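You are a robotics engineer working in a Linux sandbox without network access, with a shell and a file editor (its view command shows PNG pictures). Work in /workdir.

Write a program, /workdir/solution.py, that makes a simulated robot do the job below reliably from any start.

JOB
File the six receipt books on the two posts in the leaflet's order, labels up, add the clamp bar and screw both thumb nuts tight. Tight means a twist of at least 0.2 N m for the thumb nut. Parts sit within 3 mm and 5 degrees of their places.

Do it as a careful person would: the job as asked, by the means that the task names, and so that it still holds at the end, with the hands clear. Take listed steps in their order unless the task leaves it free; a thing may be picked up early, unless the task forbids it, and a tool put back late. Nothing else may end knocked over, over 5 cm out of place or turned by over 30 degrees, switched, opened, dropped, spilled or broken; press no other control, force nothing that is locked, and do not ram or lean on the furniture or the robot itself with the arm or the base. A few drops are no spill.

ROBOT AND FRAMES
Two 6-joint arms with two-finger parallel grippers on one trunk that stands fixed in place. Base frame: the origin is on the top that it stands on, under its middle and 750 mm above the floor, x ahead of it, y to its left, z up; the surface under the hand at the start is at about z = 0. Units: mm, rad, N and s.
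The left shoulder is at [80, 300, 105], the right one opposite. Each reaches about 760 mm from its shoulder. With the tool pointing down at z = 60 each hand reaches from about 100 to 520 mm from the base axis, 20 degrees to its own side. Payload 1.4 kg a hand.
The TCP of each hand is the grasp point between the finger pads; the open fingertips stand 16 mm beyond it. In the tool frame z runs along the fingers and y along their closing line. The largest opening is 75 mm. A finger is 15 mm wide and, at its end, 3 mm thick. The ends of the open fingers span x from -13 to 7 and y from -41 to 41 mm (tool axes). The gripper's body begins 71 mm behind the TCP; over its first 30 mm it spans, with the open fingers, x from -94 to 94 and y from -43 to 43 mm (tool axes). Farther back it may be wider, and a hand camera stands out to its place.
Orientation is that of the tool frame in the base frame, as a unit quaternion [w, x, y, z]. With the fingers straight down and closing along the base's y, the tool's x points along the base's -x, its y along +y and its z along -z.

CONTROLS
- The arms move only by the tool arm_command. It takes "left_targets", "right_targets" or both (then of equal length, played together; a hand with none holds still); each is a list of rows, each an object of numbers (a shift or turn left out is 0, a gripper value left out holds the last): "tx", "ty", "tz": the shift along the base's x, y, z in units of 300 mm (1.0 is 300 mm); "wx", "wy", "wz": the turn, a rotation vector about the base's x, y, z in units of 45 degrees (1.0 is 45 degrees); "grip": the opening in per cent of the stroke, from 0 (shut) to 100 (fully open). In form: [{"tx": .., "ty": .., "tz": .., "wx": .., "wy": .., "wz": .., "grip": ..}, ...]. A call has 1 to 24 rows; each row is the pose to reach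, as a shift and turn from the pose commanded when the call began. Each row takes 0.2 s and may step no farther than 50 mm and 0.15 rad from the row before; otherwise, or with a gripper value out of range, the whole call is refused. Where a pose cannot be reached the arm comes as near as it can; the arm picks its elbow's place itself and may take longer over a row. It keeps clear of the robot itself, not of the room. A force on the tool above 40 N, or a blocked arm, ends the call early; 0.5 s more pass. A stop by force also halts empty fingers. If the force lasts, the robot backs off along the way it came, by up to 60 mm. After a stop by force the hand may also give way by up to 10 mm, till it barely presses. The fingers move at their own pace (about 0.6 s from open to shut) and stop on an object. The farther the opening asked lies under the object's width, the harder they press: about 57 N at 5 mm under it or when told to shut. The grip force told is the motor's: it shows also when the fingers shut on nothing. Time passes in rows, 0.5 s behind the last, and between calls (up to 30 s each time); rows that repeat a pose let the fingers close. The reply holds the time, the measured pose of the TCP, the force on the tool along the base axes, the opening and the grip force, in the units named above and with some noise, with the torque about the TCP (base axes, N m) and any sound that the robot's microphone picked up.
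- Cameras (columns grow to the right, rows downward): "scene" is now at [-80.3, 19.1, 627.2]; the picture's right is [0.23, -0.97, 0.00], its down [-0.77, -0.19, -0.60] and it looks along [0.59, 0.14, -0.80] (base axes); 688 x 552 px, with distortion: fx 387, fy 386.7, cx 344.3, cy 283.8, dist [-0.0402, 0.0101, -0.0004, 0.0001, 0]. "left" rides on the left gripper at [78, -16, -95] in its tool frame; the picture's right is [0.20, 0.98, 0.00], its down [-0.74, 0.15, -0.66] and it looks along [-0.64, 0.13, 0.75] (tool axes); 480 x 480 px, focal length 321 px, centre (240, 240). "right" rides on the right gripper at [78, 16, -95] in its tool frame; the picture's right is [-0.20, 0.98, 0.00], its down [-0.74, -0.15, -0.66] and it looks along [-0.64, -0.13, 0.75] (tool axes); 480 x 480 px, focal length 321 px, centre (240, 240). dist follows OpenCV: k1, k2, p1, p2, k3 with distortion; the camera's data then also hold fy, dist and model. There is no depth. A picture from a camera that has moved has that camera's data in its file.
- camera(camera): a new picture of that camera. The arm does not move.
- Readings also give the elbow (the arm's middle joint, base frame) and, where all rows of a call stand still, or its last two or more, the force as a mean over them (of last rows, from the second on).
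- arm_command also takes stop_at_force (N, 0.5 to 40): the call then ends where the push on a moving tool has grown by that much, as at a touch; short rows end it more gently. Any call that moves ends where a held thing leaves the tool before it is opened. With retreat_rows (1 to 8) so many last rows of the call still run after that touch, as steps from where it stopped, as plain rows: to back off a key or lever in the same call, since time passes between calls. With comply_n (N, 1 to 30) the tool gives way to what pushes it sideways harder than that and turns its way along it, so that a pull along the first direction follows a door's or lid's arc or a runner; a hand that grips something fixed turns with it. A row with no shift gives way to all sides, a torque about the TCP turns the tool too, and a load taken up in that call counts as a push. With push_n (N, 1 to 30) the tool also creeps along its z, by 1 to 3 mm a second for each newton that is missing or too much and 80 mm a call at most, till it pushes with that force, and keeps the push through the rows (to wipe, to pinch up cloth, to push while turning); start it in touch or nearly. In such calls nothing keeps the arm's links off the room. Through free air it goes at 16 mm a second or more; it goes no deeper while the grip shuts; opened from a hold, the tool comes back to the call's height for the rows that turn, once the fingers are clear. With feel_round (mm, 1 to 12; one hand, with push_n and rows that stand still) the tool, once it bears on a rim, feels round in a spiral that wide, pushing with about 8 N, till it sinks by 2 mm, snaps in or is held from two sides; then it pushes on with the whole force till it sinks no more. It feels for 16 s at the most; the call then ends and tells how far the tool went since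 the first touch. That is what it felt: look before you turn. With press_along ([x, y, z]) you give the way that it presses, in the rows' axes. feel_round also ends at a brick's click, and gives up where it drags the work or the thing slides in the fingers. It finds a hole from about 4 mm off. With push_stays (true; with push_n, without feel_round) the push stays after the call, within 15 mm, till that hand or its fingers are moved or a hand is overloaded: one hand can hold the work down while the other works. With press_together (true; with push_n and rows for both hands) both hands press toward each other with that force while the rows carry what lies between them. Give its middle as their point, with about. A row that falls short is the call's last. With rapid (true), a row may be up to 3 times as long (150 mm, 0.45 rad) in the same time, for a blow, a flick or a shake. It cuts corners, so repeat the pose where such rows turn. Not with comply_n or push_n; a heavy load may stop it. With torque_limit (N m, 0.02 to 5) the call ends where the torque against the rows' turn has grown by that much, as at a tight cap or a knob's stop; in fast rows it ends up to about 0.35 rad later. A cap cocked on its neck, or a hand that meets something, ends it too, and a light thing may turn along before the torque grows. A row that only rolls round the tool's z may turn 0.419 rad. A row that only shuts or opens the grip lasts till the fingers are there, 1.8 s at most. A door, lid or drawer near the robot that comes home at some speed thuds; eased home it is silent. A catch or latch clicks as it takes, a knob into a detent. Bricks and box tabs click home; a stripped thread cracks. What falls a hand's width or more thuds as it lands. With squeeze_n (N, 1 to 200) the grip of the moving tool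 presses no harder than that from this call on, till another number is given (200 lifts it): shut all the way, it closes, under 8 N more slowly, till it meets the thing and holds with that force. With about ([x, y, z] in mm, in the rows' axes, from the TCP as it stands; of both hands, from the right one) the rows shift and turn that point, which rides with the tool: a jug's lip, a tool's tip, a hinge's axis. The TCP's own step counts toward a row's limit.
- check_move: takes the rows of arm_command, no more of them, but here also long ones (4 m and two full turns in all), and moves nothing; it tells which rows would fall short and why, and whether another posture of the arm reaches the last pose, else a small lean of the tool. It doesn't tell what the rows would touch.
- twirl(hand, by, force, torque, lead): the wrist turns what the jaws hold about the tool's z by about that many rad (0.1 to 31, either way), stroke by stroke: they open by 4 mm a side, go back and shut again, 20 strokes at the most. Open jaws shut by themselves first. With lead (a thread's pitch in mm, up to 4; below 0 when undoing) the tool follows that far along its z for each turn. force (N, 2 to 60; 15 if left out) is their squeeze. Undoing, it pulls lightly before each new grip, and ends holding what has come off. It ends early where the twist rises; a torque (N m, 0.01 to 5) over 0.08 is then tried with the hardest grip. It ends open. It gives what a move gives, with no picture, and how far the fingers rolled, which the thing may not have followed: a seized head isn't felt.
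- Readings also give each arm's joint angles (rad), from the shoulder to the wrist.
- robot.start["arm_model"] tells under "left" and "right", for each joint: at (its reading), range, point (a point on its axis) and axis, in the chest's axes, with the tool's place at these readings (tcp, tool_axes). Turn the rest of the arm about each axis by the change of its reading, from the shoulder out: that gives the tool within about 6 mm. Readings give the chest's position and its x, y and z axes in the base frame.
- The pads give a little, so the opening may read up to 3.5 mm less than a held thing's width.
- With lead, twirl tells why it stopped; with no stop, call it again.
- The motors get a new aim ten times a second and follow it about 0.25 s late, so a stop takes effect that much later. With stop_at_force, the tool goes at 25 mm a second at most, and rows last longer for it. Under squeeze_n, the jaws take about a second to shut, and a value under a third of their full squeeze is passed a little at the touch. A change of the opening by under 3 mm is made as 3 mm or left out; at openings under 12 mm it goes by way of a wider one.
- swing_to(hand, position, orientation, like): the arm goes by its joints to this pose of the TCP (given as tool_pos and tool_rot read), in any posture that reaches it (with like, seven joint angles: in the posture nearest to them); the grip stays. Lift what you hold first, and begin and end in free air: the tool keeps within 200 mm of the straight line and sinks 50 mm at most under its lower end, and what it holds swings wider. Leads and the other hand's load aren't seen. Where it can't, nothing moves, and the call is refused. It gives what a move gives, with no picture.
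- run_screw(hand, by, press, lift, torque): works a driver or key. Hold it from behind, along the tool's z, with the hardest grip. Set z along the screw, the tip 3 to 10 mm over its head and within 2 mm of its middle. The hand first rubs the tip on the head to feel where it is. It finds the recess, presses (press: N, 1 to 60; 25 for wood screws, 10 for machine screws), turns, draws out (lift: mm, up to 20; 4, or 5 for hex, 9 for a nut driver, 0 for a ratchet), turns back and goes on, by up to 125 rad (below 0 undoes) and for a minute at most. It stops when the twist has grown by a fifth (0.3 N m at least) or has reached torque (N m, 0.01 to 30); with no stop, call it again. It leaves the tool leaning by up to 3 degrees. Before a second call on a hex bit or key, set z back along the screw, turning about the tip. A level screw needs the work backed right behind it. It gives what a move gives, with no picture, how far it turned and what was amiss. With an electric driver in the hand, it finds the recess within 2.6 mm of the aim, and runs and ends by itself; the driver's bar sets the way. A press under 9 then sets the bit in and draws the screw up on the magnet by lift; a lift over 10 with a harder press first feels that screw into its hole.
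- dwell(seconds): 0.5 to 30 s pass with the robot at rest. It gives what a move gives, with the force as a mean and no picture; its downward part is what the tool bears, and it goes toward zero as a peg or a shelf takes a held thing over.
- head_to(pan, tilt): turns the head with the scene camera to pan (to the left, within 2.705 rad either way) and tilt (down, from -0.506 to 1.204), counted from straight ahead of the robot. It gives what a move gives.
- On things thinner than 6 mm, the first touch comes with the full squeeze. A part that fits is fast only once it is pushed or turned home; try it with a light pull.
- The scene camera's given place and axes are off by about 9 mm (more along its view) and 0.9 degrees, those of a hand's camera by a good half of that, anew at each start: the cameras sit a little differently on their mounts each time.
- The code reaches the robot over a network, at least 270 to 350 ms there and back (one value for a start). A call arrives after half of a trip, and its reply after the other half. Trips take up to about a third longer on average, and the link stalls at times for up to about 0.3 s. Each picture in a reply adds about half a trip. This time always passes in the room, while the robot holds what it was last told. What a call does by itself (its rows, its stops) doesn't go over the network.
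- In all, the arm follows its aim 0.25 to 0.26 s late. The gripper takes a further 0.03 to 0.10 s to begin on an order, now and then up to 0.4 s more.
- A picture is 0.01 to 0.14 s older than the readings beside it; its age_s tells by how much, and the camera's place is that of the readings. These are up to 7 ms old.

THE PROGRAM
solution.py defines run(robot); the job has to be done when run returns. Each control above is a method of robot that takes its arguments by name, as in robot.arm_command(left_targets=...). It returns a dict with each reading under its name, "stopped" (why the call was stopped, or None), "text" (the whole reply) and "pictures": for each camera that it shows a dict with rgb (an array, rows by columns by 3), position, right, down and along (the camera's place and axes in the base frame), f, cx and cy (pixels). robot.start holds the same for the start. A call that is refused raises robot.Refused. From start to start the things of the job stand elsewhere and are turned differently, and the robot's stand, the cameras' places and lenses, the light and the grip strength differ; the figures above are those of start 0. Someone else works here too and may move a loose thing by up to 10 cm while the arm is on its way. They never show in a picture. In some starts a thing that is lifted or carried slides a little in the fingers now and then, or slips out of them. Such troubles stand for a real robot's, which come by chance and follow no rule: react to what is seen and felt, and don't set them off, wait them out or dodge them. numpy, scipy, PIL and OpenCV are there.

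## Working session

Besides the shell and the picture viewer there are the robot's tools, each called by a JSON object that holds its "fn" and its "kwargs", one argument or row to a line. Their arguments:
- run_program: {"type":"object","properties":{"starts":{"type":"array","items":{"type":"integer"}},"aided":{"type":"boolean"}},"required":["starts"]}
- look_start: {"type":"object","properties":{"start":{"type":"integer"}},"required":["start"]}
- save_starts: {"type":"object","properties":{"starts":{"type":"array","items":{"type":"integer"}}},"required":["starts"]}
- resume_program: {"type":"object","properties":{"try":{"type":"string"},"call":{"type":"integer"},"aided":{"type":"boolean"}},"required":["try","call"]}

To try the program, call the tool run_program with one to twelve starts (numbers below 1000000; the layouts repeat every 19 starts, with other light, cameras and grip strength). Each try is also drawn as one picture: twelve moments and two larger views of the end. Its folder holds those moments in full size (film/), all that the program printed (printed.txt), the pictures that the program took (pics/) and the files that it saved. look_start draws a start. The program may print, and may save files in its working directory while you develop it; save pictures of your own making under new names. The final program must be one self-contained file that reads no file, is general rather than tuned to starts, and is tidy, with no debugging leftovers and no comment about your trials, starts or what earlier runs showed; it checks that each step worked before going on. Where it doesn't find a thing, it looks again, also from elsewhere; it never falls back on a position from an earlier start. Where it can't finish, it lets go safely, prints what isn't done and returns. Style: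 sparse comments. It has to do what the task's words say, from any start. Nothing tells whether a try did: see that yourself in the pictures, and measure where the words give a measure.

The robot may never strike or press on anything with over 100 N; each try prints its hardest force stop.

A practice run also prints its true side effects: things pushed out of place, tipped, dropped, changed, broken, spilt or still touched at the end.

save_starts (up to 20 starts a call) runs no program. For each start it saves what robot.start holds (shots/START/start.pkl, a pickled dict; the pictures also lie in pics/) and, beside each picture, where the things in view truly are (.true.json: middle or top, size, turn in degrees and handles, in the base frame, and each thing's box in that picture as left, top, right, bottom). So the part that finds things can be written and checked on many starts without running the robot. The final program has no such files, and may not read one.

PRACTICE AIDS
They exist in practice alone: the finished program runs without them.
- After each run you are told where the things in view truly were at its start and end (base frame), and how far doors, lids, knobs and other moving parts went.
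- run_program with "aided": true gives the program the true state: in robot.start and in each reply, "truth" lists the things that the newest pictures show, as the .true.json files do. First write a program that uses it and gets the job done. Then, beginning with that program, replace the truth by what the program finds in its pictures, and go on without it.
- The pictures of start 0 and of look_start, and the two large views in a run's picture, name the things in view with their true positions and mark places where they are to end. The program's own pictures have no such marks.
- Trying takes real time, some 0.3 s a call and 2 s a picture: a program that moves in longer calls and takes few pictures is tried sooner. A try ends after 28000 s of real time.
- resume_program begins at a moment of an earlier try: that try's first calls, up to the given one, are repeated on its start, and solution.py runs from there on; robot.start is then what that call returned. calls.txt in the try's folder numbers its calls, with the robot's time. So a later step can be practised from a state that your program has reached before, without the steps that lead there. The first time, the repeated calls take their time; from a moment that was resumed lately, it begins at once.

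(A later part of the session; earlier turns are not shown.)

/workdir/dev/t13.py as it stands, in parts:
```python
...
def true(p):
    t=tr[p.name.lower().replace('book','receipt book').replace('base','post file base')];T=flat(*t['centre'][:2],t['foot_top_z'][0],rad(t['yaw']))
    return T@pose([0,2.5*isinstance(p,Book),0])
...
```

```bash
cd /workdir && cat src/60_desk.py src/70_plan.py
```

```text
def hand_boxes(opening):
    fingers = [np.sort(np.array([[x, opening / 2, z0], [8, opening / 2 + thick, z1]]) * [1, side, 1], 0)
               for x, thick, z0, z1 in ((-7, 4, 6, 16), (-14, 6, -4, 6), (-25, 10, -16, -4), (-48, 20, -40, -16),
                                        (-75, 28, -71, -40)) for side in (-1, 1)]
    return np.array(fingers + [[[-94, -55, -200], [94, 55, -71]]])


def distance_to_boxes(P, boxes):
    outside = np.maximum(np.maximum(boxes[:, 0] - P[:, None], P[:, None] - boxes[:, 1]), 0)
    return np.sqrt((outside ** 2).sum(2).min()) if len(P) else np.inf


class Desk:
    """What is known of the things on the desk, and how to move and look among them."""

    def __init__(self, robot):
        self.robot = robot
        self.arms = [Arm(robot, side) for side in ('left', 'right')]
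        self.base, self.bar = Base(), Bar()
        self.nuts = [Nut('first', -POST_X), Nut('second', POST_X)]
        self.parts = [*BOOKS, self.bar, *self.nuts]
        self.places, self.examined, self.decoys, self.last_seen = {}, set(), [], {}
        self.overview, self.head_error = None, np.eye(4)
        self.far_edge, self.sides = 600, (-600, 600)

    def obstacles(self, *without):
        return np.vstack([np.zeros((0, 3))] + [apply(T, part.cloud()) for part, T in self.places.items()
                                               if part not in without])

    def clearance(self, tool, opening, points, held=None):
        """Distance of the hand and what it holds from the points, the desk top and the work area's borders."""
        near = points[norm(points - apply(tool, [0, 0, -50]), axis=1) < 200]
        room = 60
        for T, boxes in [(tool, hand_boxes(opening))] + [(tool @ H, part.boxes) for part, H in (held or {}).items()]:
            x, y, z = apply(T, boxes[:, CORNERS, [0, 1, 2]].reshape(-1, 3)).T
            beside = np.max([np.minimum(y - self.sides[0], self.sides[1] - y) + 0.6 * z, z - 110, 250 - x], 0)
            room = min(room, distance_to_boxes(apply(inv(T), near), boxes), z.min(), beside.min(),
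                       (self.far_edge + 0.5 * z - x).min())
        return room

    def travel(self, arm, goal, opening=None):
        for other in self.arms:
            if other is not arm:
                self.park(other)
        self.go(arm, goal, opening)

    def go(self, arm, goal, opening):
        """Goes to joint angles by the lowest way that keeps clear of things."""
        points, ends = self.obstacles(), (arm.pose, arm.pose_at(goal))
        width = max(arm.opening, opening or 0)
        rooms = [self.clearance(T, width, points, arm.held) for T in ends]
        ways = []
        for height, radius in itertools.product(range(0, 221, 20), (0, 190)):
            path = []
            for T in ends:
                out = np.r_[T[:2, 3] - arm.foot, 0]
                shift = Z * max(0, height - T[2, 3]) + unit(out) * max(0, radius - norm(out))
                if norm(shift) > 3:
                    path.append(arm.reach(pose(shift) @ T))
            path.append(goal)
            if any(q is None for q in path) or radius and all(norm(T[:2, 3] - arm.foot) > radius for T in ends):
                continue
            steps = [a + (b - a) * s for a, b in zip([arm.q] + path, path)
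                     for s in np.linspace(0, 1, int(abs(b - a).max() / 0.05) + 2)]
            spare = min(self.clearance(T, width, points, arm.held) + 2
                        - min(30, *[room + 0.25 * norm((T - end)[:3, 3]) for room, end in zip(rooms, ends)])
                        for T in map(arm.pose_at, steps))
            if spare > max([-20] + [way[0] for way in ways]) and (not any(map(arm.cramped, steps)) or arm.allows(path)):
                ways.append((spare, path))
                if spare >= 0:
                    break
        if not ways:
            raise Failed('no clear way')
        path = ways[-1][1]
        stopped = arm.follow([q for q in path[:-1] for _ in (0, 1)] + [goal], 25 if arm.held else 35, opening)
        if stopped:
            raise Failed(stopped)

    def park(self, arm):
        side = np.sign(arm.foot[1])
        T = downward([140, 500 * side, 150], rad(68) * side)
        if norm(arm.pose[:3, 3] - T[:3, 3]) > 60:
            self.go(arm, arm.reach(T), None if arm.held else OPEN)

    def look(self, arm):
        view = View(arm.look(), arm.pose @ arm.mount)
        view.cover_hand(arm.pose, arm.opening)
        view.solids = {part: arm.pose @ H for part, H in arm.held.items()}
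        return view.balance(arm.cast)

    def viewpoint(self, arm, P, swing, distance, lean=0, margin=25):
        """Joint angles that show P clear of the fingers, with the camera swung round from straight outward."""
        out, points = unit(np.r_[P[:2] - arm.foot, 0]), self.obstacles()
        for farther, more in itertools.product((0, 40, 80), (0, 10, -10, 20, -20, 30, 40)):
            T = turn(np.cross(out, Z) * rad(lean + more)) @ downward([0, 0, 0], np.arctan2(out[1], out[0]) + rad(swing))
            T = pose(P - apply(T @ arm.mount, unit(np.array([0, -0.35, 1])) * (distance + farther))) @ T
            q = arm.solve(T, 0.06)
            if q is not None and not arm.cramped(q) and self.clearance(T, OPEN, points) > margin:
                return q
        return None

    def candidates(self, view, part, marks, within, keep=1):
        """Fits of the part near some marks, best first, without those that have proved false."""
        spots = [xy for xy in patches(view, part) if not len(marks) or norm(marks - xy, axis=1).min() < within]
        taken = [(other, T[:2, 3]) for other, T in self.places.items() if other is not part] + self.decoys
        fits = [fit for xy in spots[:8] for fit in match(view, part, xy)[:keep] if fit.score > 0.35]
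        return sorted((fit for fit in fits if not any(
            other.kind == part.kind and norm(xy - fit.T[:2, 3]) < 15 for other, xy in taken)), key=lambda fit: -fit.score)

    def survey(self):
        """Finds the base and the loose parts with the head camera, and notes those that have moved."""
        for arm in self.arms:
            self.park(arm)
        if self.overview is None:
            self.robot.head_to(pan=0.0, tilt=1.0)
        picture = self.robot.camera(camera='scene')['pictures']['scene']
        view = self.overview = View(picture, self.head_error @ camera_pose(picture))
        view.balance(colour_cast([view]))
        busy = self.base.filed + [part for arm in self.arms for part in arm.held]
        loose = [self.base] + [part for part in self.parts if part not in busy]
        for part in sorted(loose, key=lambda part: (part.AREA < 1000, part not in self.places)):
            T = self.places.get(part)
            if T is None or not search(view, part, [T], 6, 1.5)[0][0] > 0.25:
                marks = [S[:2, 3] for other, S in self.places.items() if other.AREA > 1000 > part.AREA]
                fits = self.candidates(view, part, np.array(marks), 250)
                if fits and (T is None or norm(gap(T, fits[0].T)[:2]) > 12):
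                    self.places[part] = T = fits[0].T
                    self.examined.discard(part)
            if T is not None:
                for box in part.boxes:
                    view.cover(apply(T, corners(*box)), 0)
        view.blocked[:] = 0
        x, y = np.array([[450, 0]] + [T[:2, 3] for T in self.places.values()]).T
        self.far_edge, self.sides = x.max() + 80, (y.min() - 110, y.max() + 110)

    def calibrate(self):
        """Looks at the books and the base in many postures to learn where the hands and cameras truly are."""
        marks = [part for part in [self.base, *BOOKS] if part in self.places]
        looks, tips, rough = [], {}, dict(self.places)
        for arm in self.arms:
            books = sorted(marks[1:], key=lambda part: abs(norm(self.places[part][:2, 3] - arm.foot) - 230))
            far = min(books, key=lambda part: abs(norm(self.places[part][:2, 3] - arm.foot) - 380))
            plan = [(books[0], 200, [(0, -15), (80, 0), (-80, 0)]), (far, 200, [(-60, 0), (0, 25), (60, 0)]),
                    (self.base, 260, [(75, 0), (0, 15), (-75, 0)])]
            views = []
            for part, distance, angles in plan:
                for swing, lean in angles:
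                    q = self.viewpoint(arm, apply(self.places[part], Z * 20), swing, distance, lean, 45)
                    if q is not None:
                        self.travel(arm, q, OPEN)
                        views.append(View(arm.look(), arm.pose @ arm.mount))
                        views[-1].cover_hand(arm.pose, OPEN, 20)
                        looks.append((arm, arm.q, views[-1]))
            arm.cast = colour_cast(views)
            seen = finger_tips([view.balance(arm.cast) for view in views], arm)
            if seen is not None:
                tips[arm] = seen
        for span, grow in ((44, 20), (12, 3)):
            sightings = []
            for arm, q, view in looks:
                view.T, view.blocked[:] = arm.pose_at(q) @ arm.mount, 0
                view.cover_hand(arm.pose_at(q), OPEN, grow)
                for part in marks:
                    T = self.places[part]
                    shown = view.visible(view.project(apply(T, outline_in(view, part, T)[:, :3]))).mean()
                    if shown > 0.55 and norm(T[:3, 3] - view.eye) < 380:
                        guesses = [T @ turn(Z * rad(a)) for a in (-5, 0, 5)]
                        fit = Fit([view], part, search(view, part, guesses, span, 4, 1)[0][1])
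                        if fit.score > 0.6:
                            sightings.append(sighting(arm, q, part, view, fit))
            calibrate(self.arms, tips, sightings, self.places)
        self.examined = {s[2] for s in sightings}
        self.align_head(rough, self.examined)

    def align_head(self, rough, known):
        """Corrects the head camera by the parts whose places are now known, and the other places with it."""
        view, given = self.overview, self.overview.T
        pixels = np.vstack([view.project(apply(rough[part], part.corners()[:8])) for part in known])
        points = np.vstack([apply(self.places[part], part.corners()[:8]) for part in known])
        others = {part: view.project(apply(T, part.middle)) for part, T in rough.items() if part not in known}

        def misfit(x):
            view.T = moved(given, x)
            return np.r_[(view.project(points) - pixels).ravel(), x / [9, 9, 9, 0.02, 0.02, 0.02]]

        view.T = moved(given, least_squares(misfit, np.zeros(6), loss='soft_l1', x_scale='jac').x)
        self.head_error = view.T @ inv(given) @ self.head_error
        for part, uv in others.items():
            self.places[part] = pose(view.ground(uv, 14) - apply(rough[part], part.middle)) @ rough[part]

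    def views_of(self, P, distance):
        """Two views of a point from different sides."""
        for arm in sorted(self.arms, key=lambda arm: norm(P[:2] - arm.foot)):
            views = []
            for swings in ((45, 70, 20), (-45, -70, -20, 0)):
                goals = (self.viewpoint(arm, P, swing, distance) for swing in swings)
                q = next((q for q in goals if q is not None), None)
                if q is not None:
                    self.travel(arm, q, None if arm.held else OPEN)
                    views.append(self.look(arm))
            if views:
                return views
        return []

    def examine(self, part, P):
        """Looks closely at how a part near P lies; tells whether it is there."""
        views = self.views_of(P, 170 if part.AREA < 1000 else 240)
        guesses = [fit.T for view in views for fit in self.candidates(view, part, P[None, :2], 130, 3)[:4]]
        found = []
        for T in guesses:
            fits = [Fit([view], part, T, (5, 3, 2, 2), sigma=(5, 5, 4, 8, 8, 8)) for view in views]
            steps = np.array([gap(fits[0].T, fit.T) for fit in fits])
            score = np.mean([fit.score for fit in fits]) - 0.01 * norm(steps[-1, :3])
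            print('      guess', np.round([fit.score for fit in fits], 2), show(fits[0].T), g6(steps[-1]))
            found.append((score, moved(fits[0].T, steps.mean(0))))
        score, T = max(found, key=lambda f: f[0], default=(0, None))
        if score > part.SURE - 0.05:
            self.places[part] = T
            self.examined.add(part)
        return part in self.examined

    def locate(self, part):
        """Makes sure that it is known how a loose part lies."""
        self.decoys = []
        for _ in range(3):
            if part in self.examined:
                return
            if part in self.places:
                P = apply(self.places[part], part.middle)
                if self.examine(part, P):
                    return
                self.decoys.append((part, self.places.pop(part)[:2, 3]))
            self.survey()
        self.decoys = []
        spots = np.array(list(itertools.product((200, 340, 470), range(-420, 421, 140), [12])), float)
        for P in sorted(spots, key=lambda P: norm(P[:2] - self.last_seen.get(part, [400, 0]))):
            if self.sides[0] < P[1] < self.sides[1] and self.examine(part, P):
                return
        raise Failed('it is nowhere to be seen')

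    def bare_desk(self):
        """For points on the desk, how far the overview shows it bare around them."""
        view = self.overview
        P = np.stack(np.meshgrid(np.arange(0, 600, 4), np.arange(-600, 600, 4), [0], indexing='ij'), -1)[:, :, 0]
        pixels = sample(view.image, view.project(P))
        bare = (off_desk_colour(pixels) < 0.035) & (pixels.mean(2) > 70) & (pixels.mean(2) < 205)
        bare = cv2.morphologyEx(np.uint8(bare & in_work_area(P)), cv2.MORPH_CLOSE, np.ones((2, 2), np.uint8))
        room = 4 * cv2.distanceTransform(bare, cv2.DIST_L2, 3)
        return lambda Q: sample(room, (Q[None, :, 1::-1] + [600, 0]) / 4)[0]


HOVER = 65.0
SPREAD = 16.0


class Plan:
    """An arm, its grasp of a part, and where the part goes: onto a seat or, to be taken anew, onto a spot."""

    def __init__(self, cost, arm, grasp, spot=None):
        self.cost, self.arm, self.grasp, self.spot = cost, arm, grasp, spot


class Planner(Desk):
    """Chooses arms, grasps and spots."""

    def strain(self, arm, *poses):
        """What it costs an arm to take these poses; infinite where it can't."""
        cost = 0
        for T in poses:
            q = arm.solve(T, 0.05)
            if q is None:
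                return np.inf
            cost = max(cost, 12 * max(0, 0.3 - arm.room(q)) + 3 * arm.cramped(q))
        return cost

    def pick_cost(self, arm, tool, width, points):
        cost = self.strain(arm, tool, tool @ pose(-Z * 30))
        if cost == np.inf:
            return cost
        room = self.clearance(tool, width + SPREAD, points)
        return cost + max(0, 2.5 - room) * 4 if room > 0.5 else np.inf

    def seat_cost(self, arm, tool, seat, base):
        """The cost of filing a part, with the tool given in the part's frame."""
        tool = base @ seat @ tool
        return self.strain(arm, tool, raised(tool, POST_TOP + 8 - seat[2, 3]))

    def filings(self, part, base):
        """The plans by which an upright part can be filed, wherever it is taken from."""
        grasps = [grasp for grasp in part.grasps(np.eye(4)) if grasp.fits]
        plans = []
        for arm in self.arms:
            if isinstance(part, Nut):
                cost = self.turning(arm, base @ part.seats[0])[0]
                plans += [Plan(cost + grasp.cost, arm, grasp) for grasp in grasps]
            else:
                plans += [Plan(min(self.seat_cost(arm, grasp.tool, seat, base) for seat in part.seats) + grasp.cost,
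                               arm, grasp) for grasp in grasps]
        return sorted((plan for plan in plans if plan.cost < np.inf), key=lambda plan: plan.cost)

    def turning(self, arm, seat):
        """Cost and starting pose of the best stroke that an arm can turn a nut with."""
        def at(yaw, z):
            return fingertips_at(apply(seat, Z * (NUT_GRIP + z)), yaw_of(seat) + rad(yaw), 0)

        yaws = range(0, 360, 15)
        strains = {yaw: self.strain(arm, at(yaw, POST_TOP + 4 - seat[2, 3]), at(yaw, 0)) for yaw in yaws}
        options = [(max(strains[(middle + step) % 360] for step in range(-45, 46, 15)) + abs(wrap(rad(2 * middle))) * 2,
                    middle) for middle in yaws]
        cost, middle = min(options)
        return cost, at(middle + 45, 0)

    def direct(self, part, T, filings):
        """The plans that take the part from T straight to the posts."""
        if tilt_of(part.grasp_frame(T)) > part.UPRIGHT:
            return []
        points, frame = self.obstacles(part), part.grasp_frame(T)
        plans = []
        for plan in filings:
            if not plans or plan.cost < min(other.cost for other in plans) + 4:
                cost = self.pick_cost(plan.arm, frame @ plan.grasp.tool, plan.grasp.width, points)
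                if cost < np.inf:
                    plans.append(Plan(plan.cost + cost, plan.arm, plan.grasp))
        return sorted(plans, key=lambda plan: plan.cost)

    def allowed(self, part, plan):
        """Whether the hand keeps clear of the robot's own body at the grasp."""
        arm, tool = plan.arm, part.grasp_frame(self.places[part]) @ plan.grasp.tool
        tool = pose(8 * unit(np.r_[arm.foot - tool[:2, 3], 0])) @ tool
        path = [arm.reach(tool @ pose(-Z * back)) for back in (HOVER, 30, 0)]
        return not arm.cramped(path[-1]) or all(q is not None for q in path) and arm.allows(path)

    def laid_down(self, H, part, xy, yaw):
        """The tool pose that sets a part held at H as upright as may be on the desk at xy."""
        pitch = np.clip(np.arctan2(-H[0, 2], -H[2, 2]), -STEEPEST, STEEPEST)
        tool = downward([0, 0, 0], yaw, pitch)
        tool = pose(np.r_[xy, 0] - apply(tool @ H, part.middle)) @ tool
        return raised(tool, -apply(tool @ H, part.lowest(tool @ H))[2])

    def spot_for(self, arm, part, H, filings):
        """Cost and tool pose of the best place to lay a held part so that it can be taken anew and filed."""
        bare, points = self.bare_desk(), self.obstacles(part)
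        feet = [arm.foot, filings[0].arm.foot] if filings else [arm.foot]
        spots = np.array(list(itertools.product(range(140, 460, 20), range(-440, 441, 20), [0])), float)
        spots = spots[bare(spots) > 30, :2]
        order = np.argsort(np.max([abs(norm(spots - foot, axis=1) - 300) for foot in feet], 0))
        options = []
        for xy in spots[order[:80]]:
            for yaw in rad(np.arange(0, 360, 30)):
                tool = self.laid_down(H, part, xy, yaw)
                T = levelled(tool @ H, part.middle)
                T = raised(T, -T[2, 3])
                if bare(apply(T, part.cloud())).min() < 18:
                    continue
                cost = self.strain(arm, tool, raised(tool, 40))
                if cost < np.inf and self.clearance(raised(tool, 12), OPEN, points, {part: H}) > 10:
                    after = self.direct(part, T, filings[:40])
                    options.append((cost + (after[0].cost if after else 50), tool))
            if sum(cost < 50 for cost, _ in options) >= 4 or len(options) > 30:
                break
        return min(options, key=lambda option: option[0], default=(np.inf, None))

    def relays(self, part, filings):
        """The plans that lay the part down elsewhere first."""
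        T, points = self.places[part], self.obstacles(part)
        plans = []
        for arm in self.arms:
            picks = [(self.pick_cost(arm, part.grasp_frame(T) @ grasp.tool, grasp.width, points) + grasp.cost, grasp)
                     for grasp in part.grasps(T)]
            picks = [Plan(cost, arm, grasp) for cost, grasp in sorted(picks, key=lambda pick: pick[0]) if cost < np.inf]
            for plan in itertools.islice((plan for plan in picks[:12] if self.allowed(part, plan)), 2):
                cost, plan.spot = self.spot_for(arm, part, inv(plan.grasp.tool), filings)
                plan.cost += cost
                plans.append(plan)
        return sorted((plan for plan in plans if plan.cost < np.inf), key=lambda plan: plan.cost)

    def plan(self, part):
        filings = self.filings(part, self.places[self.base])
        for plan in self.direct(part, self.places[part], filings)[:12]:
            if self.allowed(part, plan):
                return plan
        self.survey()
        plans = self.relays(part, filings)
        if not plans:
            raise Failed('no grasp')
        return plans[0]
```

```bash
cd /workdir && cat src/80_job.py dev/rec.py dev/build.sh dev/load.py; cat /tmp/exp.py
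```

```text
SQUEEZE = 40.0


class Hands(Planner):
    """Takes parts, and lays them down."""

    def refit(self, arm, part, span):
        """Looks at a part that lies about where it is thought to, and notes its pose."""
        view, T = self.look(arm), self.places[part]
        starts = edge_search(view, part, swivelled(T, -3, 0, 3), span, span, 1.0 if span < 8 else 2.0, 3)
        fit = max((Fit([view], part, start, (5, 3, 2, 2), T, part.POLISH) for start in starts),
                  key=lambda fit: fit.score, default=None)
        print('   refit', part.name, *(fit and (round(fit.score, 2), fit.count, g6(gap(T, fit.T))) or ()))
        if not fit or fit.score < part.SURE:
            self.examined.discard(part)
            raise Failed('it is not where it was')
        self.places[part] = fit.T

    def pick(self, part, plan):
        arm, grasp = plan.arm, plan.grasp

        def tool(back):
            return part.grasp_frame(self.places[part]) @ grasp.tool @ pose(-Z * back)

        self.travel(arm, arm.reach(tool(HOVER)), OPEN)
        self.refit(arm, part, 12)
        arm.glide(tool(30), 20)
        self.refit(arm, part, 3)
        arm.glide(tool(24), grip=min(OPEN, grasp.width + SPREAD))
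        arm.glide(tool(3), 10)
        arm.settle(tool(0), 0.8, 2)
        print('   at grasp', g6(gap(arm.pose, tool(0))))
        self.examined.discard(part)
        arm.grip(0, squeeze_n=SQUEEZE)
        print('   opening', arm.opening, arm.squeeze)
        if not grasp.width - 5 < arm.opening < grasp.width + 3:
            raise Failed('the fingers missed it')
        arm.held = {part: inv(grasp.tool) if grasp.fits else inv(tool(0)) @ self.places[part]}
        self.last_seen[part] = self.places.pop(part)[:2, 3]
        arm.glide(raised(arm.pose, 35), 10)
        return self.check_hold(arm, part)

    def check_hold(self, arm, part):
        """Looks how the part sits in the fingers; returns the view."""
        view, T = self.look(arm), arm.pose @ arm.held[part]
        fit = Fit([view], part, T, (8, 5, 3, 2, 2), sigma=(8, 8, 8, 6, 6, 6))
        if fit.score < 0.7:
            turned = [moved(T, np.r_[0, 0, 0, arm.pose[:3, 1] * rad(angle)]) for angle in range(-15, 16, 5)]
            fit = max([fit] + [Fit([view], part, start, (5, 3, 2, 2), sigma=(8, 8, 8, 6, 6, 6))
                               for start in edge_search(view, part, turned, 8, 8, 1.0)], key=lambda fit: fit.score)
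        H = inv(arm.pose) @ fit.T
        print('   hold', round(fit.score, 2), fit.count, g6(gap(arm.held[part], H)), arm.opening, arm.squeeze)
        if fit.score < part.SURE or arm.squeeze < 5:
            raise Failed('it slipped')
        arm.held[part], view.solids[part] = H, fit.T
        return view

    def lay_down(self, arm, part, tool):
        H = arm.held[part]
        tool = self.laid_down(H, part, apply(tool @ H, part.middle)[:2], yaw_of(tool @ DOWN))
        self.travel(arm, arm.reach(raised(tool, 35)))
        arm.glide(raised(tool, 6), 10)
        arm.glide(raised(tool, -4), 3)
        print('   laid', g6(gap(tool, arm.pose)), arm.force)
        T = levelled(arm.pose @ H, part.middle)
        arm.grip(arm.opening + SPREAD)
        arm.held, self.places[part] = {}, raised(T, -T[2, 3])
        if isinstance(part, Book):
            self.examined.add(part)
        arm.glide(arm.pose @ pose(-Z * 40), 15)

    def fetch(self, part):
        """Takes a part so that it can be filed; returns the arm and its view of the part."""
        for _ in range(4):
            self.locate(part)
            t0 = time.process_time()
            plan = self.plan(part)
            print(part.name, show(self.places[part]), plan.arm.side, round(plan.cost, 1), plan.grasp.tool[:3, 3], plan.grasp.tool[:3, 2], 'spot', plan.spot is not None and plan.spot[:3, 3], round(time.process_time() - t0, 1))
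            view = self.pick(part, plan)
            if plan.spot is None:
                return plan.arm, view
            self.lay_down(plan.arm, part, plan.spot)
        raise Failed('it cannot be taken so that it fits')

    def withdraw(self, arm):
        """Lets go of what is not held fast and rises clear of the posts."""
        if arm.squeeze < 5 or arm.opening < 2:
            for part in arm.held:
                self.last_seen[part] = arm.pose[:2, 3]
            arm.held = {}
        try:
            if not arm.held:
                arm.grip(arm.opening + SPREAD)
            if arm.pose[2, 3] < 140:
                arm.glide(raised(arm.pose, 145 - arm.pose[2, 3]))
        except Failed:
            arm.rows([np.r_[0, 0, 10 * k, 0, 0, 0] for k in range(1, 5)])

    def recover(self):
        """Frees the hands after a mishap and looks the desk over anew."""
        for arm in self.arms:
            self.withdraw(arm)
        self.survey()
        for arm in self.arms:
            for part, H in list(arm.held.items()):
                tool = self.spot_for(arm, part, H, self.filings(part, self.places[self.base]))[1]
                if tool is None:
                    raise Failed('there is no room to lay it down')
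                self.lay_down(arm, part, tool)


class Job(Hands):

    def sight_shift(self, arm, view, part, seat):
        """How far beside its seat to hold the part so that the posts' tips show."""
        H, base = arm.held[part], self.places[self.base]
        tool = base @ raised(seat, POST_TOP + 8 - seat[2, 3]) @ inv(H)
        options = []
        for radius, angle in itertools.product((20, 30, 40, 55, 70), range(0, 360, 30)):
            shift = base[:3, :3] @ rot(Z * rad(angle)) @ X * radius
            if arm.solve(pose(shift) @ tool) is not None:
                counts = []
                for slack in (0.8, 1.1):
                    T = arm.pose @ inv(pose(shift * slack) @ tool) @ base
                    E = outline_in(view, self.base, T)
                    E = E[view.visible(view.project(apply(T, E[:, :3]))) & (E[:, 2] > POST_TOP - 12)]
                    counts += [(norm(E[:, :2] - P[:2], axis=1) < 5).sum() for P in apply(seat, part.HOLES)]
                options.append((min(counts) + 0.3 * np.mean(counts) - radius / 10, shift))
        if not options:
            raise Failed('the posts are out of reach')
        return max(options, key=lambda option: option[0])[1]

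    def fit_base(self, view):
        """The base's pose as this view shows it."""
        T, fits = self.places[self.base], []
        for angles, span, rise, step in (((0,), 7, 6, 1.0), ((-4, -2, 0, 2, 4), 18, 9, 1.5)):
            fits += [Fit([view], self.base, start, (4, 3, 2, 2), prior=T, sigma=(15, 15, 5, 1, 1, 3))
                     for start in edge_search(view, self.base, swivelled(T, *angles), span, rise, step)]
            fit = max(fits, key=lambda fit: fit.score, default=None)
            print('   base', round(fit.score, 2), fit.count, g6(gap(T, fit.T)), np.sqrt(np.diag(np.linalg.inv(fit.information + 1e-6 * np.eye(6))))[:3])
            if fit and fit.score > 0.66:
                break
        if not fit or fit.score < self.base.SURE:
            self.examined.discard(self.base)
            raise Failed('the base is not where it was')
        self.places[self.base] = flat(*fit.T[:2, 3], 0, yaw_of(fit.T))
        return fit.T

    def line_up(self, arm, part, view, seat):
        """Brings a held part just over its posts; returns the base's pose."""
        def tool(base, z):
            return base @ raised(seat, z - seat[2, 3]) @ inv(arm.held[part])

        beside = pose(self.sight_shift(arm, view, part, seat))
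        print('   shift', beside[:3, 3])
        self.travel(arm, arm.reach(beside @ tool(self.places[self.base], POST_TOP + 22)))
        arm.settle(beside @ tool(self.places[self.base], POST_TOP + 9), passes=1)
        base = self.fit_base(self.check_hold(arm, part))
        arm.settle(tool(base, POST_TOP + 4), 0.5)
        return base

    def posts_through(self, view, part, T, height):
        """How clearly both posts stand out of the holes of a part at T, that high above the base's underside."""
        base = T @ inv(part.seats[0]) @ pose(Z * (part.seats[0][2, 3] - height))
        scores = []
        for x in (-POST_X, POST_X):
            post = Post(x, height + part.THICK + 2)
            fits = [Fit([view], post, start, (2, 2), prior=base, sigma=(0.7, 0.7, 2, 1, 1, 0.1))
                    for start in edge_search(view, post, [base], 1.5, 3, 0.5, 2)]
            scores.append(max([(round(float(fit.score), 2), fit.count) for fit in fits], default=0))
        return scores

    def thread(self, arm, part, view):
        seat = min(part.seats, key=lambda S: self.seat_cost(arm, inv(arm.held[part]), S, self.places[self.base]))

        def tool(z):
            return base @ raised(seat, z - seat[2, 3]) @ inv(arm.held[part])

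        def height():
            return apply(inv(base) @ arm.pose @ arm.held[part], part.HOLES)[:, 2]

        def miss():
            return g6(gap(raised(seat, -seat[2, 3]), inv(base) @ arm.pose @ arm.held[part]))

        base = self.line_up(arm, part, view, seat)
        print('   above', miss())
        step = arm.step_to(tool(POST_TOP - 8))
        arm.rows([step * (k + 1) / 24 + circling(k / 5, min(2.0, k / 3, (23 - k) / 2)) for k in range(24)])
        print('   in', miss(), arm.force)
        if height().max() > POST_TOP - 3:
            arm.rows([np.zeros(6)] * 2, push_n=8, feel_round=4, press_along=[0, 0, -1])
            print('   FELT', miss(), arm.force, arm.reply['text'][-400:])
            self.check_hold(arm, part)
            if height().max() > POST_TOP - 3:
                raise Failed('it did not go on')
        arm.glide(tool(max(min(POST_TOP - 28, height().min()), seat[2, 3] + 1)), 6)
        view = self.check_hold(arm, part)
        print('   through', miss(), arm.force, self.posts_through(view, part, arm.pose @ arm.held[part], height().mean()))
        posts = apply(base, [[x, POST_Y, POST_TOP] for x in (-POST_X, POST_X)])
        low = seat[2, 3] - 2
        while distance_to_boxes(apply(inv(tool(low)), posts), hand_boxes(OPEN)[-1:]) < 3:
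            low += 1
        arm.glide(tool(low), 8)
        print('   down', low, miss(), arm.force)
        arm.grip(arm.opening + 14)
        arm.held = {}
        arm.glide(raised(arm.pose, POST_TOP + 10 - low))
        view = self.look(arm)
        view.solids = {self.base: base}
        fit = Fit([view], part, base @ seat)
        self.base.filed.append(part)
        print('   seated', round(fit.score, 2), g6(gap(seat, inv(base) @ fit.T)))

    def file(self, part):
        for attempt in range(5):
            try:
                if attempt:
                    self.recover()
                arm, view = self.fetch(part)
                return self.thread(arm, part, view)
            except Failed as failure:
                print('FAILED', part.name, failure)
        raise Failed(f'the {part.name} is not filed')


import pickle, time, traceback
np.set_printoptions(linewidth=200, suppress=True, precision=2)
deg = np.degrees
def show(T): return f'({T[0,3]:.1f},{T[1,3]:.1f},{T[2,3]:.1f}) yaw {deg(yaw_of(T)):.1f} up {deg(T[:2,2])}'
def g6(x): return np.r_[x[:3], deg(x[3:])].round(1)
class Rec:
    def __init__(s, robot):
        s._r = robot; s.start = robot.start; s.Refused = robot.Refused; s.log = []; s.base_count = 0
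    def __getattr__(s, name):
        f = getattr(s._r, name)
        def call(**kw):
            rep = f(**kw); s.log.append((name, kw, rep))
            return rep
        return call
    def save(s):
        def pack(r):
            r = dict(r); r['pictures'] = {c: {**p, 'rgb': cv2.imencode('.png', p['rgb'], [16, 1])[1]} for c, p in r.get('pictures', {}).items()}
            return r
        pickle.dump((pack(s.start), [(n, k, pack(r)) for n, k, r in s.log]), open('log.pkl', 'wb'))
def checkpoint(job, tag=''):
    n = len(job.robot.log) + getattr(job.robot, 'base_count', 0)
    arms = [{k: getattr(a, k) for k in ('offsets', 'shift', 'mount', 'given_mount', 'cast', 'camera_shifts', 'home', 'points', 'axes', 'tool', 'foot', 'limits')} for a in job.arms]
    for a, d in zip(job.arms, arms): d['held'] = {p.name: H for p, H in a.held.items()}
    st = dict(arms=arms, places={p.name: T for p, T in job.places.items()}, filed=[p.name for p in job.base.filed], examined=[p.name for p in job.examined],
              rest={k: getattr(job, k) for k in ('head_error', 'far_edge', 'sides')}, start={k: v for k, v in job.robot.start.items() if k != 'truth'}, n=n)
    pickle.dump(st, open(f'state_{n}.pkl', 'wb')); print('CHECKPOINT', n, tag)
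def restore(cls, robot, path):
    st = pickle.load(open(path, 'rb')); live = robot.start
    robot.start = st['start']; robot.base_count = st['n']
    job = cls(robot); names = {p.name: p for p in [job.base] + job.parts}
    for a, d in zip(job.arms, st['arms']):
        a.__dict__.update(d); a.held = {names[k]: H for k, H in d['held'].items()}
    job.places = {names[k]: T for k, T in st['places'].items()}; job.base.filed = [names[k] for k in st['filed']]
    job.examined = {names[k] for k in st['examined']}; job.__dict__.update(st['rest']); job.overview = True
    rep = robot.dwell(seconds=0.5)
    for a in job.arms: a.note(rep)
    return job
#!/bin/bash
# usage: build.sh exp.py
cd /workdir; cat src/*.py dev/rec.py $1 > solution.py; python3 -c "import solution"
import glob,pickle,json,re,time
for _f in sorted(glob.glob('/workdir/src/*.py')): exec(compile(open(_f).read(),_f,'exec'))
np.set_printoptions(linewidth=200,suppress=True,precision=2)
deg=np.degrees
def unpack(r):
    for p in r.get('pictures',{}).values():
        if p['rgb'].ndim<3: p['rgb']=cv2.imdecode(p['rgb'],1)
    return r
def loadlog(run):
    st,log=pickle.load(open(glob.glob(f'/workdir/runs/{run}*/log.pkl')[0],'rb'))
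    return unpack(st),[(n,k,unpack(r)) for n,k,r in log]
class Fake:
    def __init__(s,st): s.start=st
    def camera(s,camera): return s.next
def replay(run):
    """yields (call number, arm, picture) with arm state updated"""
    st,log=loadlog(run);rb=Fake(st);arms={h:Arm(rb,h) for h in('left','right')};out=[]
    for i,(n,k,r) in enumerate(log):
        if n=='camera':
            c=k['camera']
            if c=='scene': out.append((i,c,None,None,r['pictures'][c]))
            else:
                rb.next=r;p=arms[c].look();out.append((i,c,arms[c].q.copy(),arms[c].opening,p))
        elif 'left_tool_pos' in r:
            for a in arms.values():a.note(r)
    return arms,out
def draw(view,part,T,im=None,S=2,col=(0,255,0)):
    if im is None:
        im=cv2.resize(np.clip(view.image,0,255).astype(np.uint8)[...,::-1],None,fx=S,fy=S,interpolation=cv2.INTER_CUBIC)
    E=outline_in(view,part,T);uv=view.project(apply(T,E[:,:3]));ok=view.visible(uv)
    for (u,v),o in zip(uv,ok): cv2.circle(im,(int(((u+.5)*S-.5)*8),int(((v+.5)*S-.5)*8)),8,col if o else (0,0,255),-1,cv2.LINE_AA,3)
    return im
def show(T): return f'({T[0,3]:.1f},{T[1,3]:.1f},{T[2,3]:.1f}) yaw {deg(yaw_of(T)):.1f} up {deg(T[:2,2])}'
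def tile(ims,cols,name='/workdir/pics/a.png'):
    H=max(i.shape[0] for i in ims);W=max(i.shape[1] for i in ims)
    ims=[cv2.copyMakeBorder(i,0,H-i.shape[0],0,W-i.shape[1],0) for i in ims]
    while len(ims)%cols: ims.append(ims[0]*0)
    cv2.imwrite(name,np.vstack([np.hstack(ims[i:i+cols]) for i in range(0,len(ims),cols)]))
def g6(x): return np.r_[x[:3], deg(x[3:])].round(1)
class End(Exception): pass
class Play:
    """plays a log back in order, skipping calls that are not asked for"""
    class Refused(Exception): pass
    def __init__(s,run): s.start,s.log=loadlog(run);s.i=0
    def __getattr__(s,name):
        def call(**kw):
            if s.i>=len(s.log): raise End()
            n,k,r=s.log[s.i]
            if n!=name:
                if name=='check_move': return {'text':''}
                if n=='check_move': s.i+=1;return call(**kw)
                if name=='arm_command': return next(r for n,k,r in s.log[s.i-1::-1] if 'left_tool_pos' in r)
                s.i+=1;return call(**kw)
            s.i+=1;return r
        return call
def run(robot):
    robot = Rec(robot)
    try:
        job = Job(robot)
        job.survey(); job.calibrate(); checkpoint(job, 'cal')
        for part in BOOKS + [job.bar]:
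            job.file(part); checkpoint(job, part.name)
        arm, view = job.fetch(job.nuts[0])
        base = job.line_up(arm, job.nuts[0], view, job.nuts[0].seats[0]); checkpoint(job, 'nut')
        print(base.tolist())
    except Exception:
        traceback.print_exc(file=__import__('sys').stdout)
    finally:
        robot.save()
```

```bash
cd /workdir && cat dev/truth.py dev/geofit.py; ls runs shots | head -80; python3 - <<'E'
import json,glob
f=sorted(glob.glob('/workdir/shots/*/pics/*scene*.true.json'))
print(len(f))
for t in json.load(open(f[0])) if isinstance(json.load(open(f[0])),list) else json.load(open(f[0])).items(): print(t)
E
```

```text
import json,glob
def things(s):
    out={}
    for c in('scene','left','right'):
        for t in json.load(open(f'/workdir/shots/{s}/pics/000_{c}.true.json'))['things']:
            k=t['name']
            if k=='thumb nut':
                k='nut1' if 'nut1' not in out or out['nut1']['centre']==t['centre'] else 'nut2'
            out[k]=t
    return out
def geofit(mk,g,obs,reach=3,iters=6,level=None):
    """obs: list of (views,T). mk(g)->part"""
    g=np.array(g,float);n=len(g)
    for it in range(iters):
        b=mk(g);F=[(T,[(v,)+find_edges(v,b,T,reach) for v in vs]) for vs,T in obs];g0=g.copy()
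        def res(x):
            b=mk(x[:n]);r=[]
            for k,(T,fs) in enumerate(F):
                T1=moved(T,x[n+6*k:n+6+6*k])
                for v,E,e,nn,w in fs:
                    E1=b.outline(apply(inv(T),v.eye))
                    j=np.argmin(norm(E[:,None,:3]-E1[None,:,:3],axis=2)+5*norm(E[:,None,3:9]-E1[None,:,3:9],axis=2),1)
                    P=E1[j,:3]+E1[j,3:6]*((E[:,:3]-E1[j,:3])*E1[j,3:6]).sum(1)[:,None]
                    r.append(((v.project(apply(T1,P))-e)*nn).sum(1)*np.sqrt(w))
            r.append((x[:n]-g0)*.3);r.append(x[n:]*.01)
            return np.concatenate(r)
        s=least_squares(res,np.r_[g,np.zeros(6*len(F))],loss='cauchy',f_scale=.5,x_scale='jac',max_nfev=8,diff_step=None);g=s.x[:n]
        obs=[(vs,moved(T,s.x[n+6*k:n+6+6*k])) for k,(vs,T) in enumerate(obs)];print(g,np.median(abs(s.fun)))
    return g,obs
def zoom(v,part,T,r=60,S=4):
    im=draw(v,part,T,S=S);u,w=((v.project(T[:3,3])+.5)*S).astype(int);R=r*S
    return cv2.copyMakeBorder(im,R,R,R,R,0)[max(w,0):max(w,0)+2*R,max(u,0):max(u,0)+2*R]
runs:
002_start1
003_start4
004_start6
005_start7
006_start19
006_start20
006_start21
006_start22
006_start23
006_start24
006_start25
006_start26
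006_start27
006_start28
007_start19
008_start24
009_start19
010_start23
010_start25
010_start26
010_start30
010_start35
010_start36
011_start19
012_start19
013_start19
014_start19
015_start28
015_start38
016_start28

shots:
0
1
10
11
12
13
14
15
16
17
18
2
3
4
5
6
7
8
9
19
('time_s', 0.0)
('things', [{'name': 'post file base', 'centre': [280.0, 114.0, 51.0], 'size': [190.0, 90.0, 103.0], 'yaw': -8.0, 'tilt': 0, 'foot_top_z': [0.0, 103.0], 'box': [297, 279, 381, 385]}, {'name': 'january receipt book', 'centre': [274.0, -149.0, 14.0], 'size': [150.0, 53.0, 12.0], 'yaw': -95.0, 'tilt': 0, 'foot_top_z': [8.0, 20.0], 'box': [443, 335, 536, 388]}, {'name': 'february receipt book', 'centre': [367.0, 340.0, 14.0], 'size': [150.0, 53.0, 12.0], 'yaw': -94.0, 'tilt': 0, 'foot_top_z': [8.0, 20.0], 'box': [206, 251, 283, 289]}, {'name': 'march receipt book', 'centre': [175.0, 306.0, 14.0], 'size': [150.0, 53.0, 12.0], 'yaw': 102.0, 'tilt': 0, 'foot_top_z': [8.0, 20.0], 'box': [202, 342, 265, 374]}, {'name': 'april receipt book', 'centre': [190.0, -138.0, 14.0], 'size': [150.0, 53.0, 12.0], 'yaw': -98.0, 'tilt': 0, 'foot_top_z': [8.0, 20.0], 'box': [432, 375, 532, 439]}, {'name': 'may receipt book', 'centre': [283.0, 343.0, 14.0], 'size': [150.0, 53.0, 12.0], 'yaw': -89.0, 'tilt': 0, 'foot_top_z': [8.0, 20.0], 'box': [195, 284, 268, 322]}, {'name': 'june receipt book', 'centre': [357.0, -159.0, 14.0], 'size': [150.0, 53.0, 12.0], 'yaw': -99.0, 'tilt': 0, 'foot_top_z': [8.0, 20.0], 'box': [452, 297, 539, 349]}, {'name': 'clamp bar', 'centre': [452.0, 255.0, 17.0], 'size': [120.0, 18.0, 20.0], 'yaw': -69.0, 'tilt': 13, 'foot_top_z': [0.0, 34.0], 'box': [268, 242, 324, 254]}, {'name': 'thumb nut', 'centre': [337.0, -266.0, 10.0], 'size': [25.0, 25.0, 15.0], 'yaw': -176.0, 'tilt': 43, 'foot_top_z':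 [-7.0, 27.0], 'box': [549, 337, 563, 352]}, {'name': 'thumb nut', 'centre': [435.0, -197.0, 16.0], 'size': [25.0, 25.0, 15.0], 'yaw': -151.0, 'tilt': 0, 'foot_top_z': [8.0, 23.0], 'box': [508, 285, 523, 299]}, {'name': 'left receipt board', 'centre': [301.0, 343.0, 4.0], 'size': [200.0, 300.0, 8.0], 'yaw': -92.0, 'tilt': 0, 'foot_top_z': [0.0, 8.0], 'box': [144, 235, 305, 382]}, {'name': 'ballpoint pen', 'centre': [271.0, -320.0, 4.0], 'size': [139.0, 8.0, 9.0], 'yaw': -172.0, 'tilt': 30, 'foot_top_z': [-2.0, 10.0], 'box': [577, 350, 606, 429]}, {'name': 'right receipt board', 'centre': [292.0, -151.0, 4.0], 'size': [200.0, 300.0, 8.0], 'yaw': -97.0, 'tilt': 0, 'foot_top_z': [0.0, 8.0], 'box': [412, 277, 552, 462]}, {'name': 'tape roll', 'centre': [655.0, 385.0, 24.0], 'size': [92.0, 88.0, 48.0], 'yaw': 180.0, 'tilt': 0, 'foot_top_z': [0.0, 48.0], 'box': [276, 158, 288, 196]}, {'name': 'file cover', 'centre': [519.0, -591.0, 44.0], 'handles': [[427.0, -693.0, 45.0]], 'moves': 'turns', 'axis': [-0.74, 0.67, 0.0], 'pivot': [614.0, -486.0, 44.0], 'now': -0.0, 'shut_open': [0.0, 178.0], 'box': [614, 213, 707, 326]}, {'name': 'lever arch file', 'centre': [520.0, -590.0, 23.0], 'size': [330.0, 285.0, 45.0], 'yaw': 138.0, 'tilt': 0, 'foot_top_z': [0.0, 45.0], 'box': [600, 213, 692, 347]}])
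```

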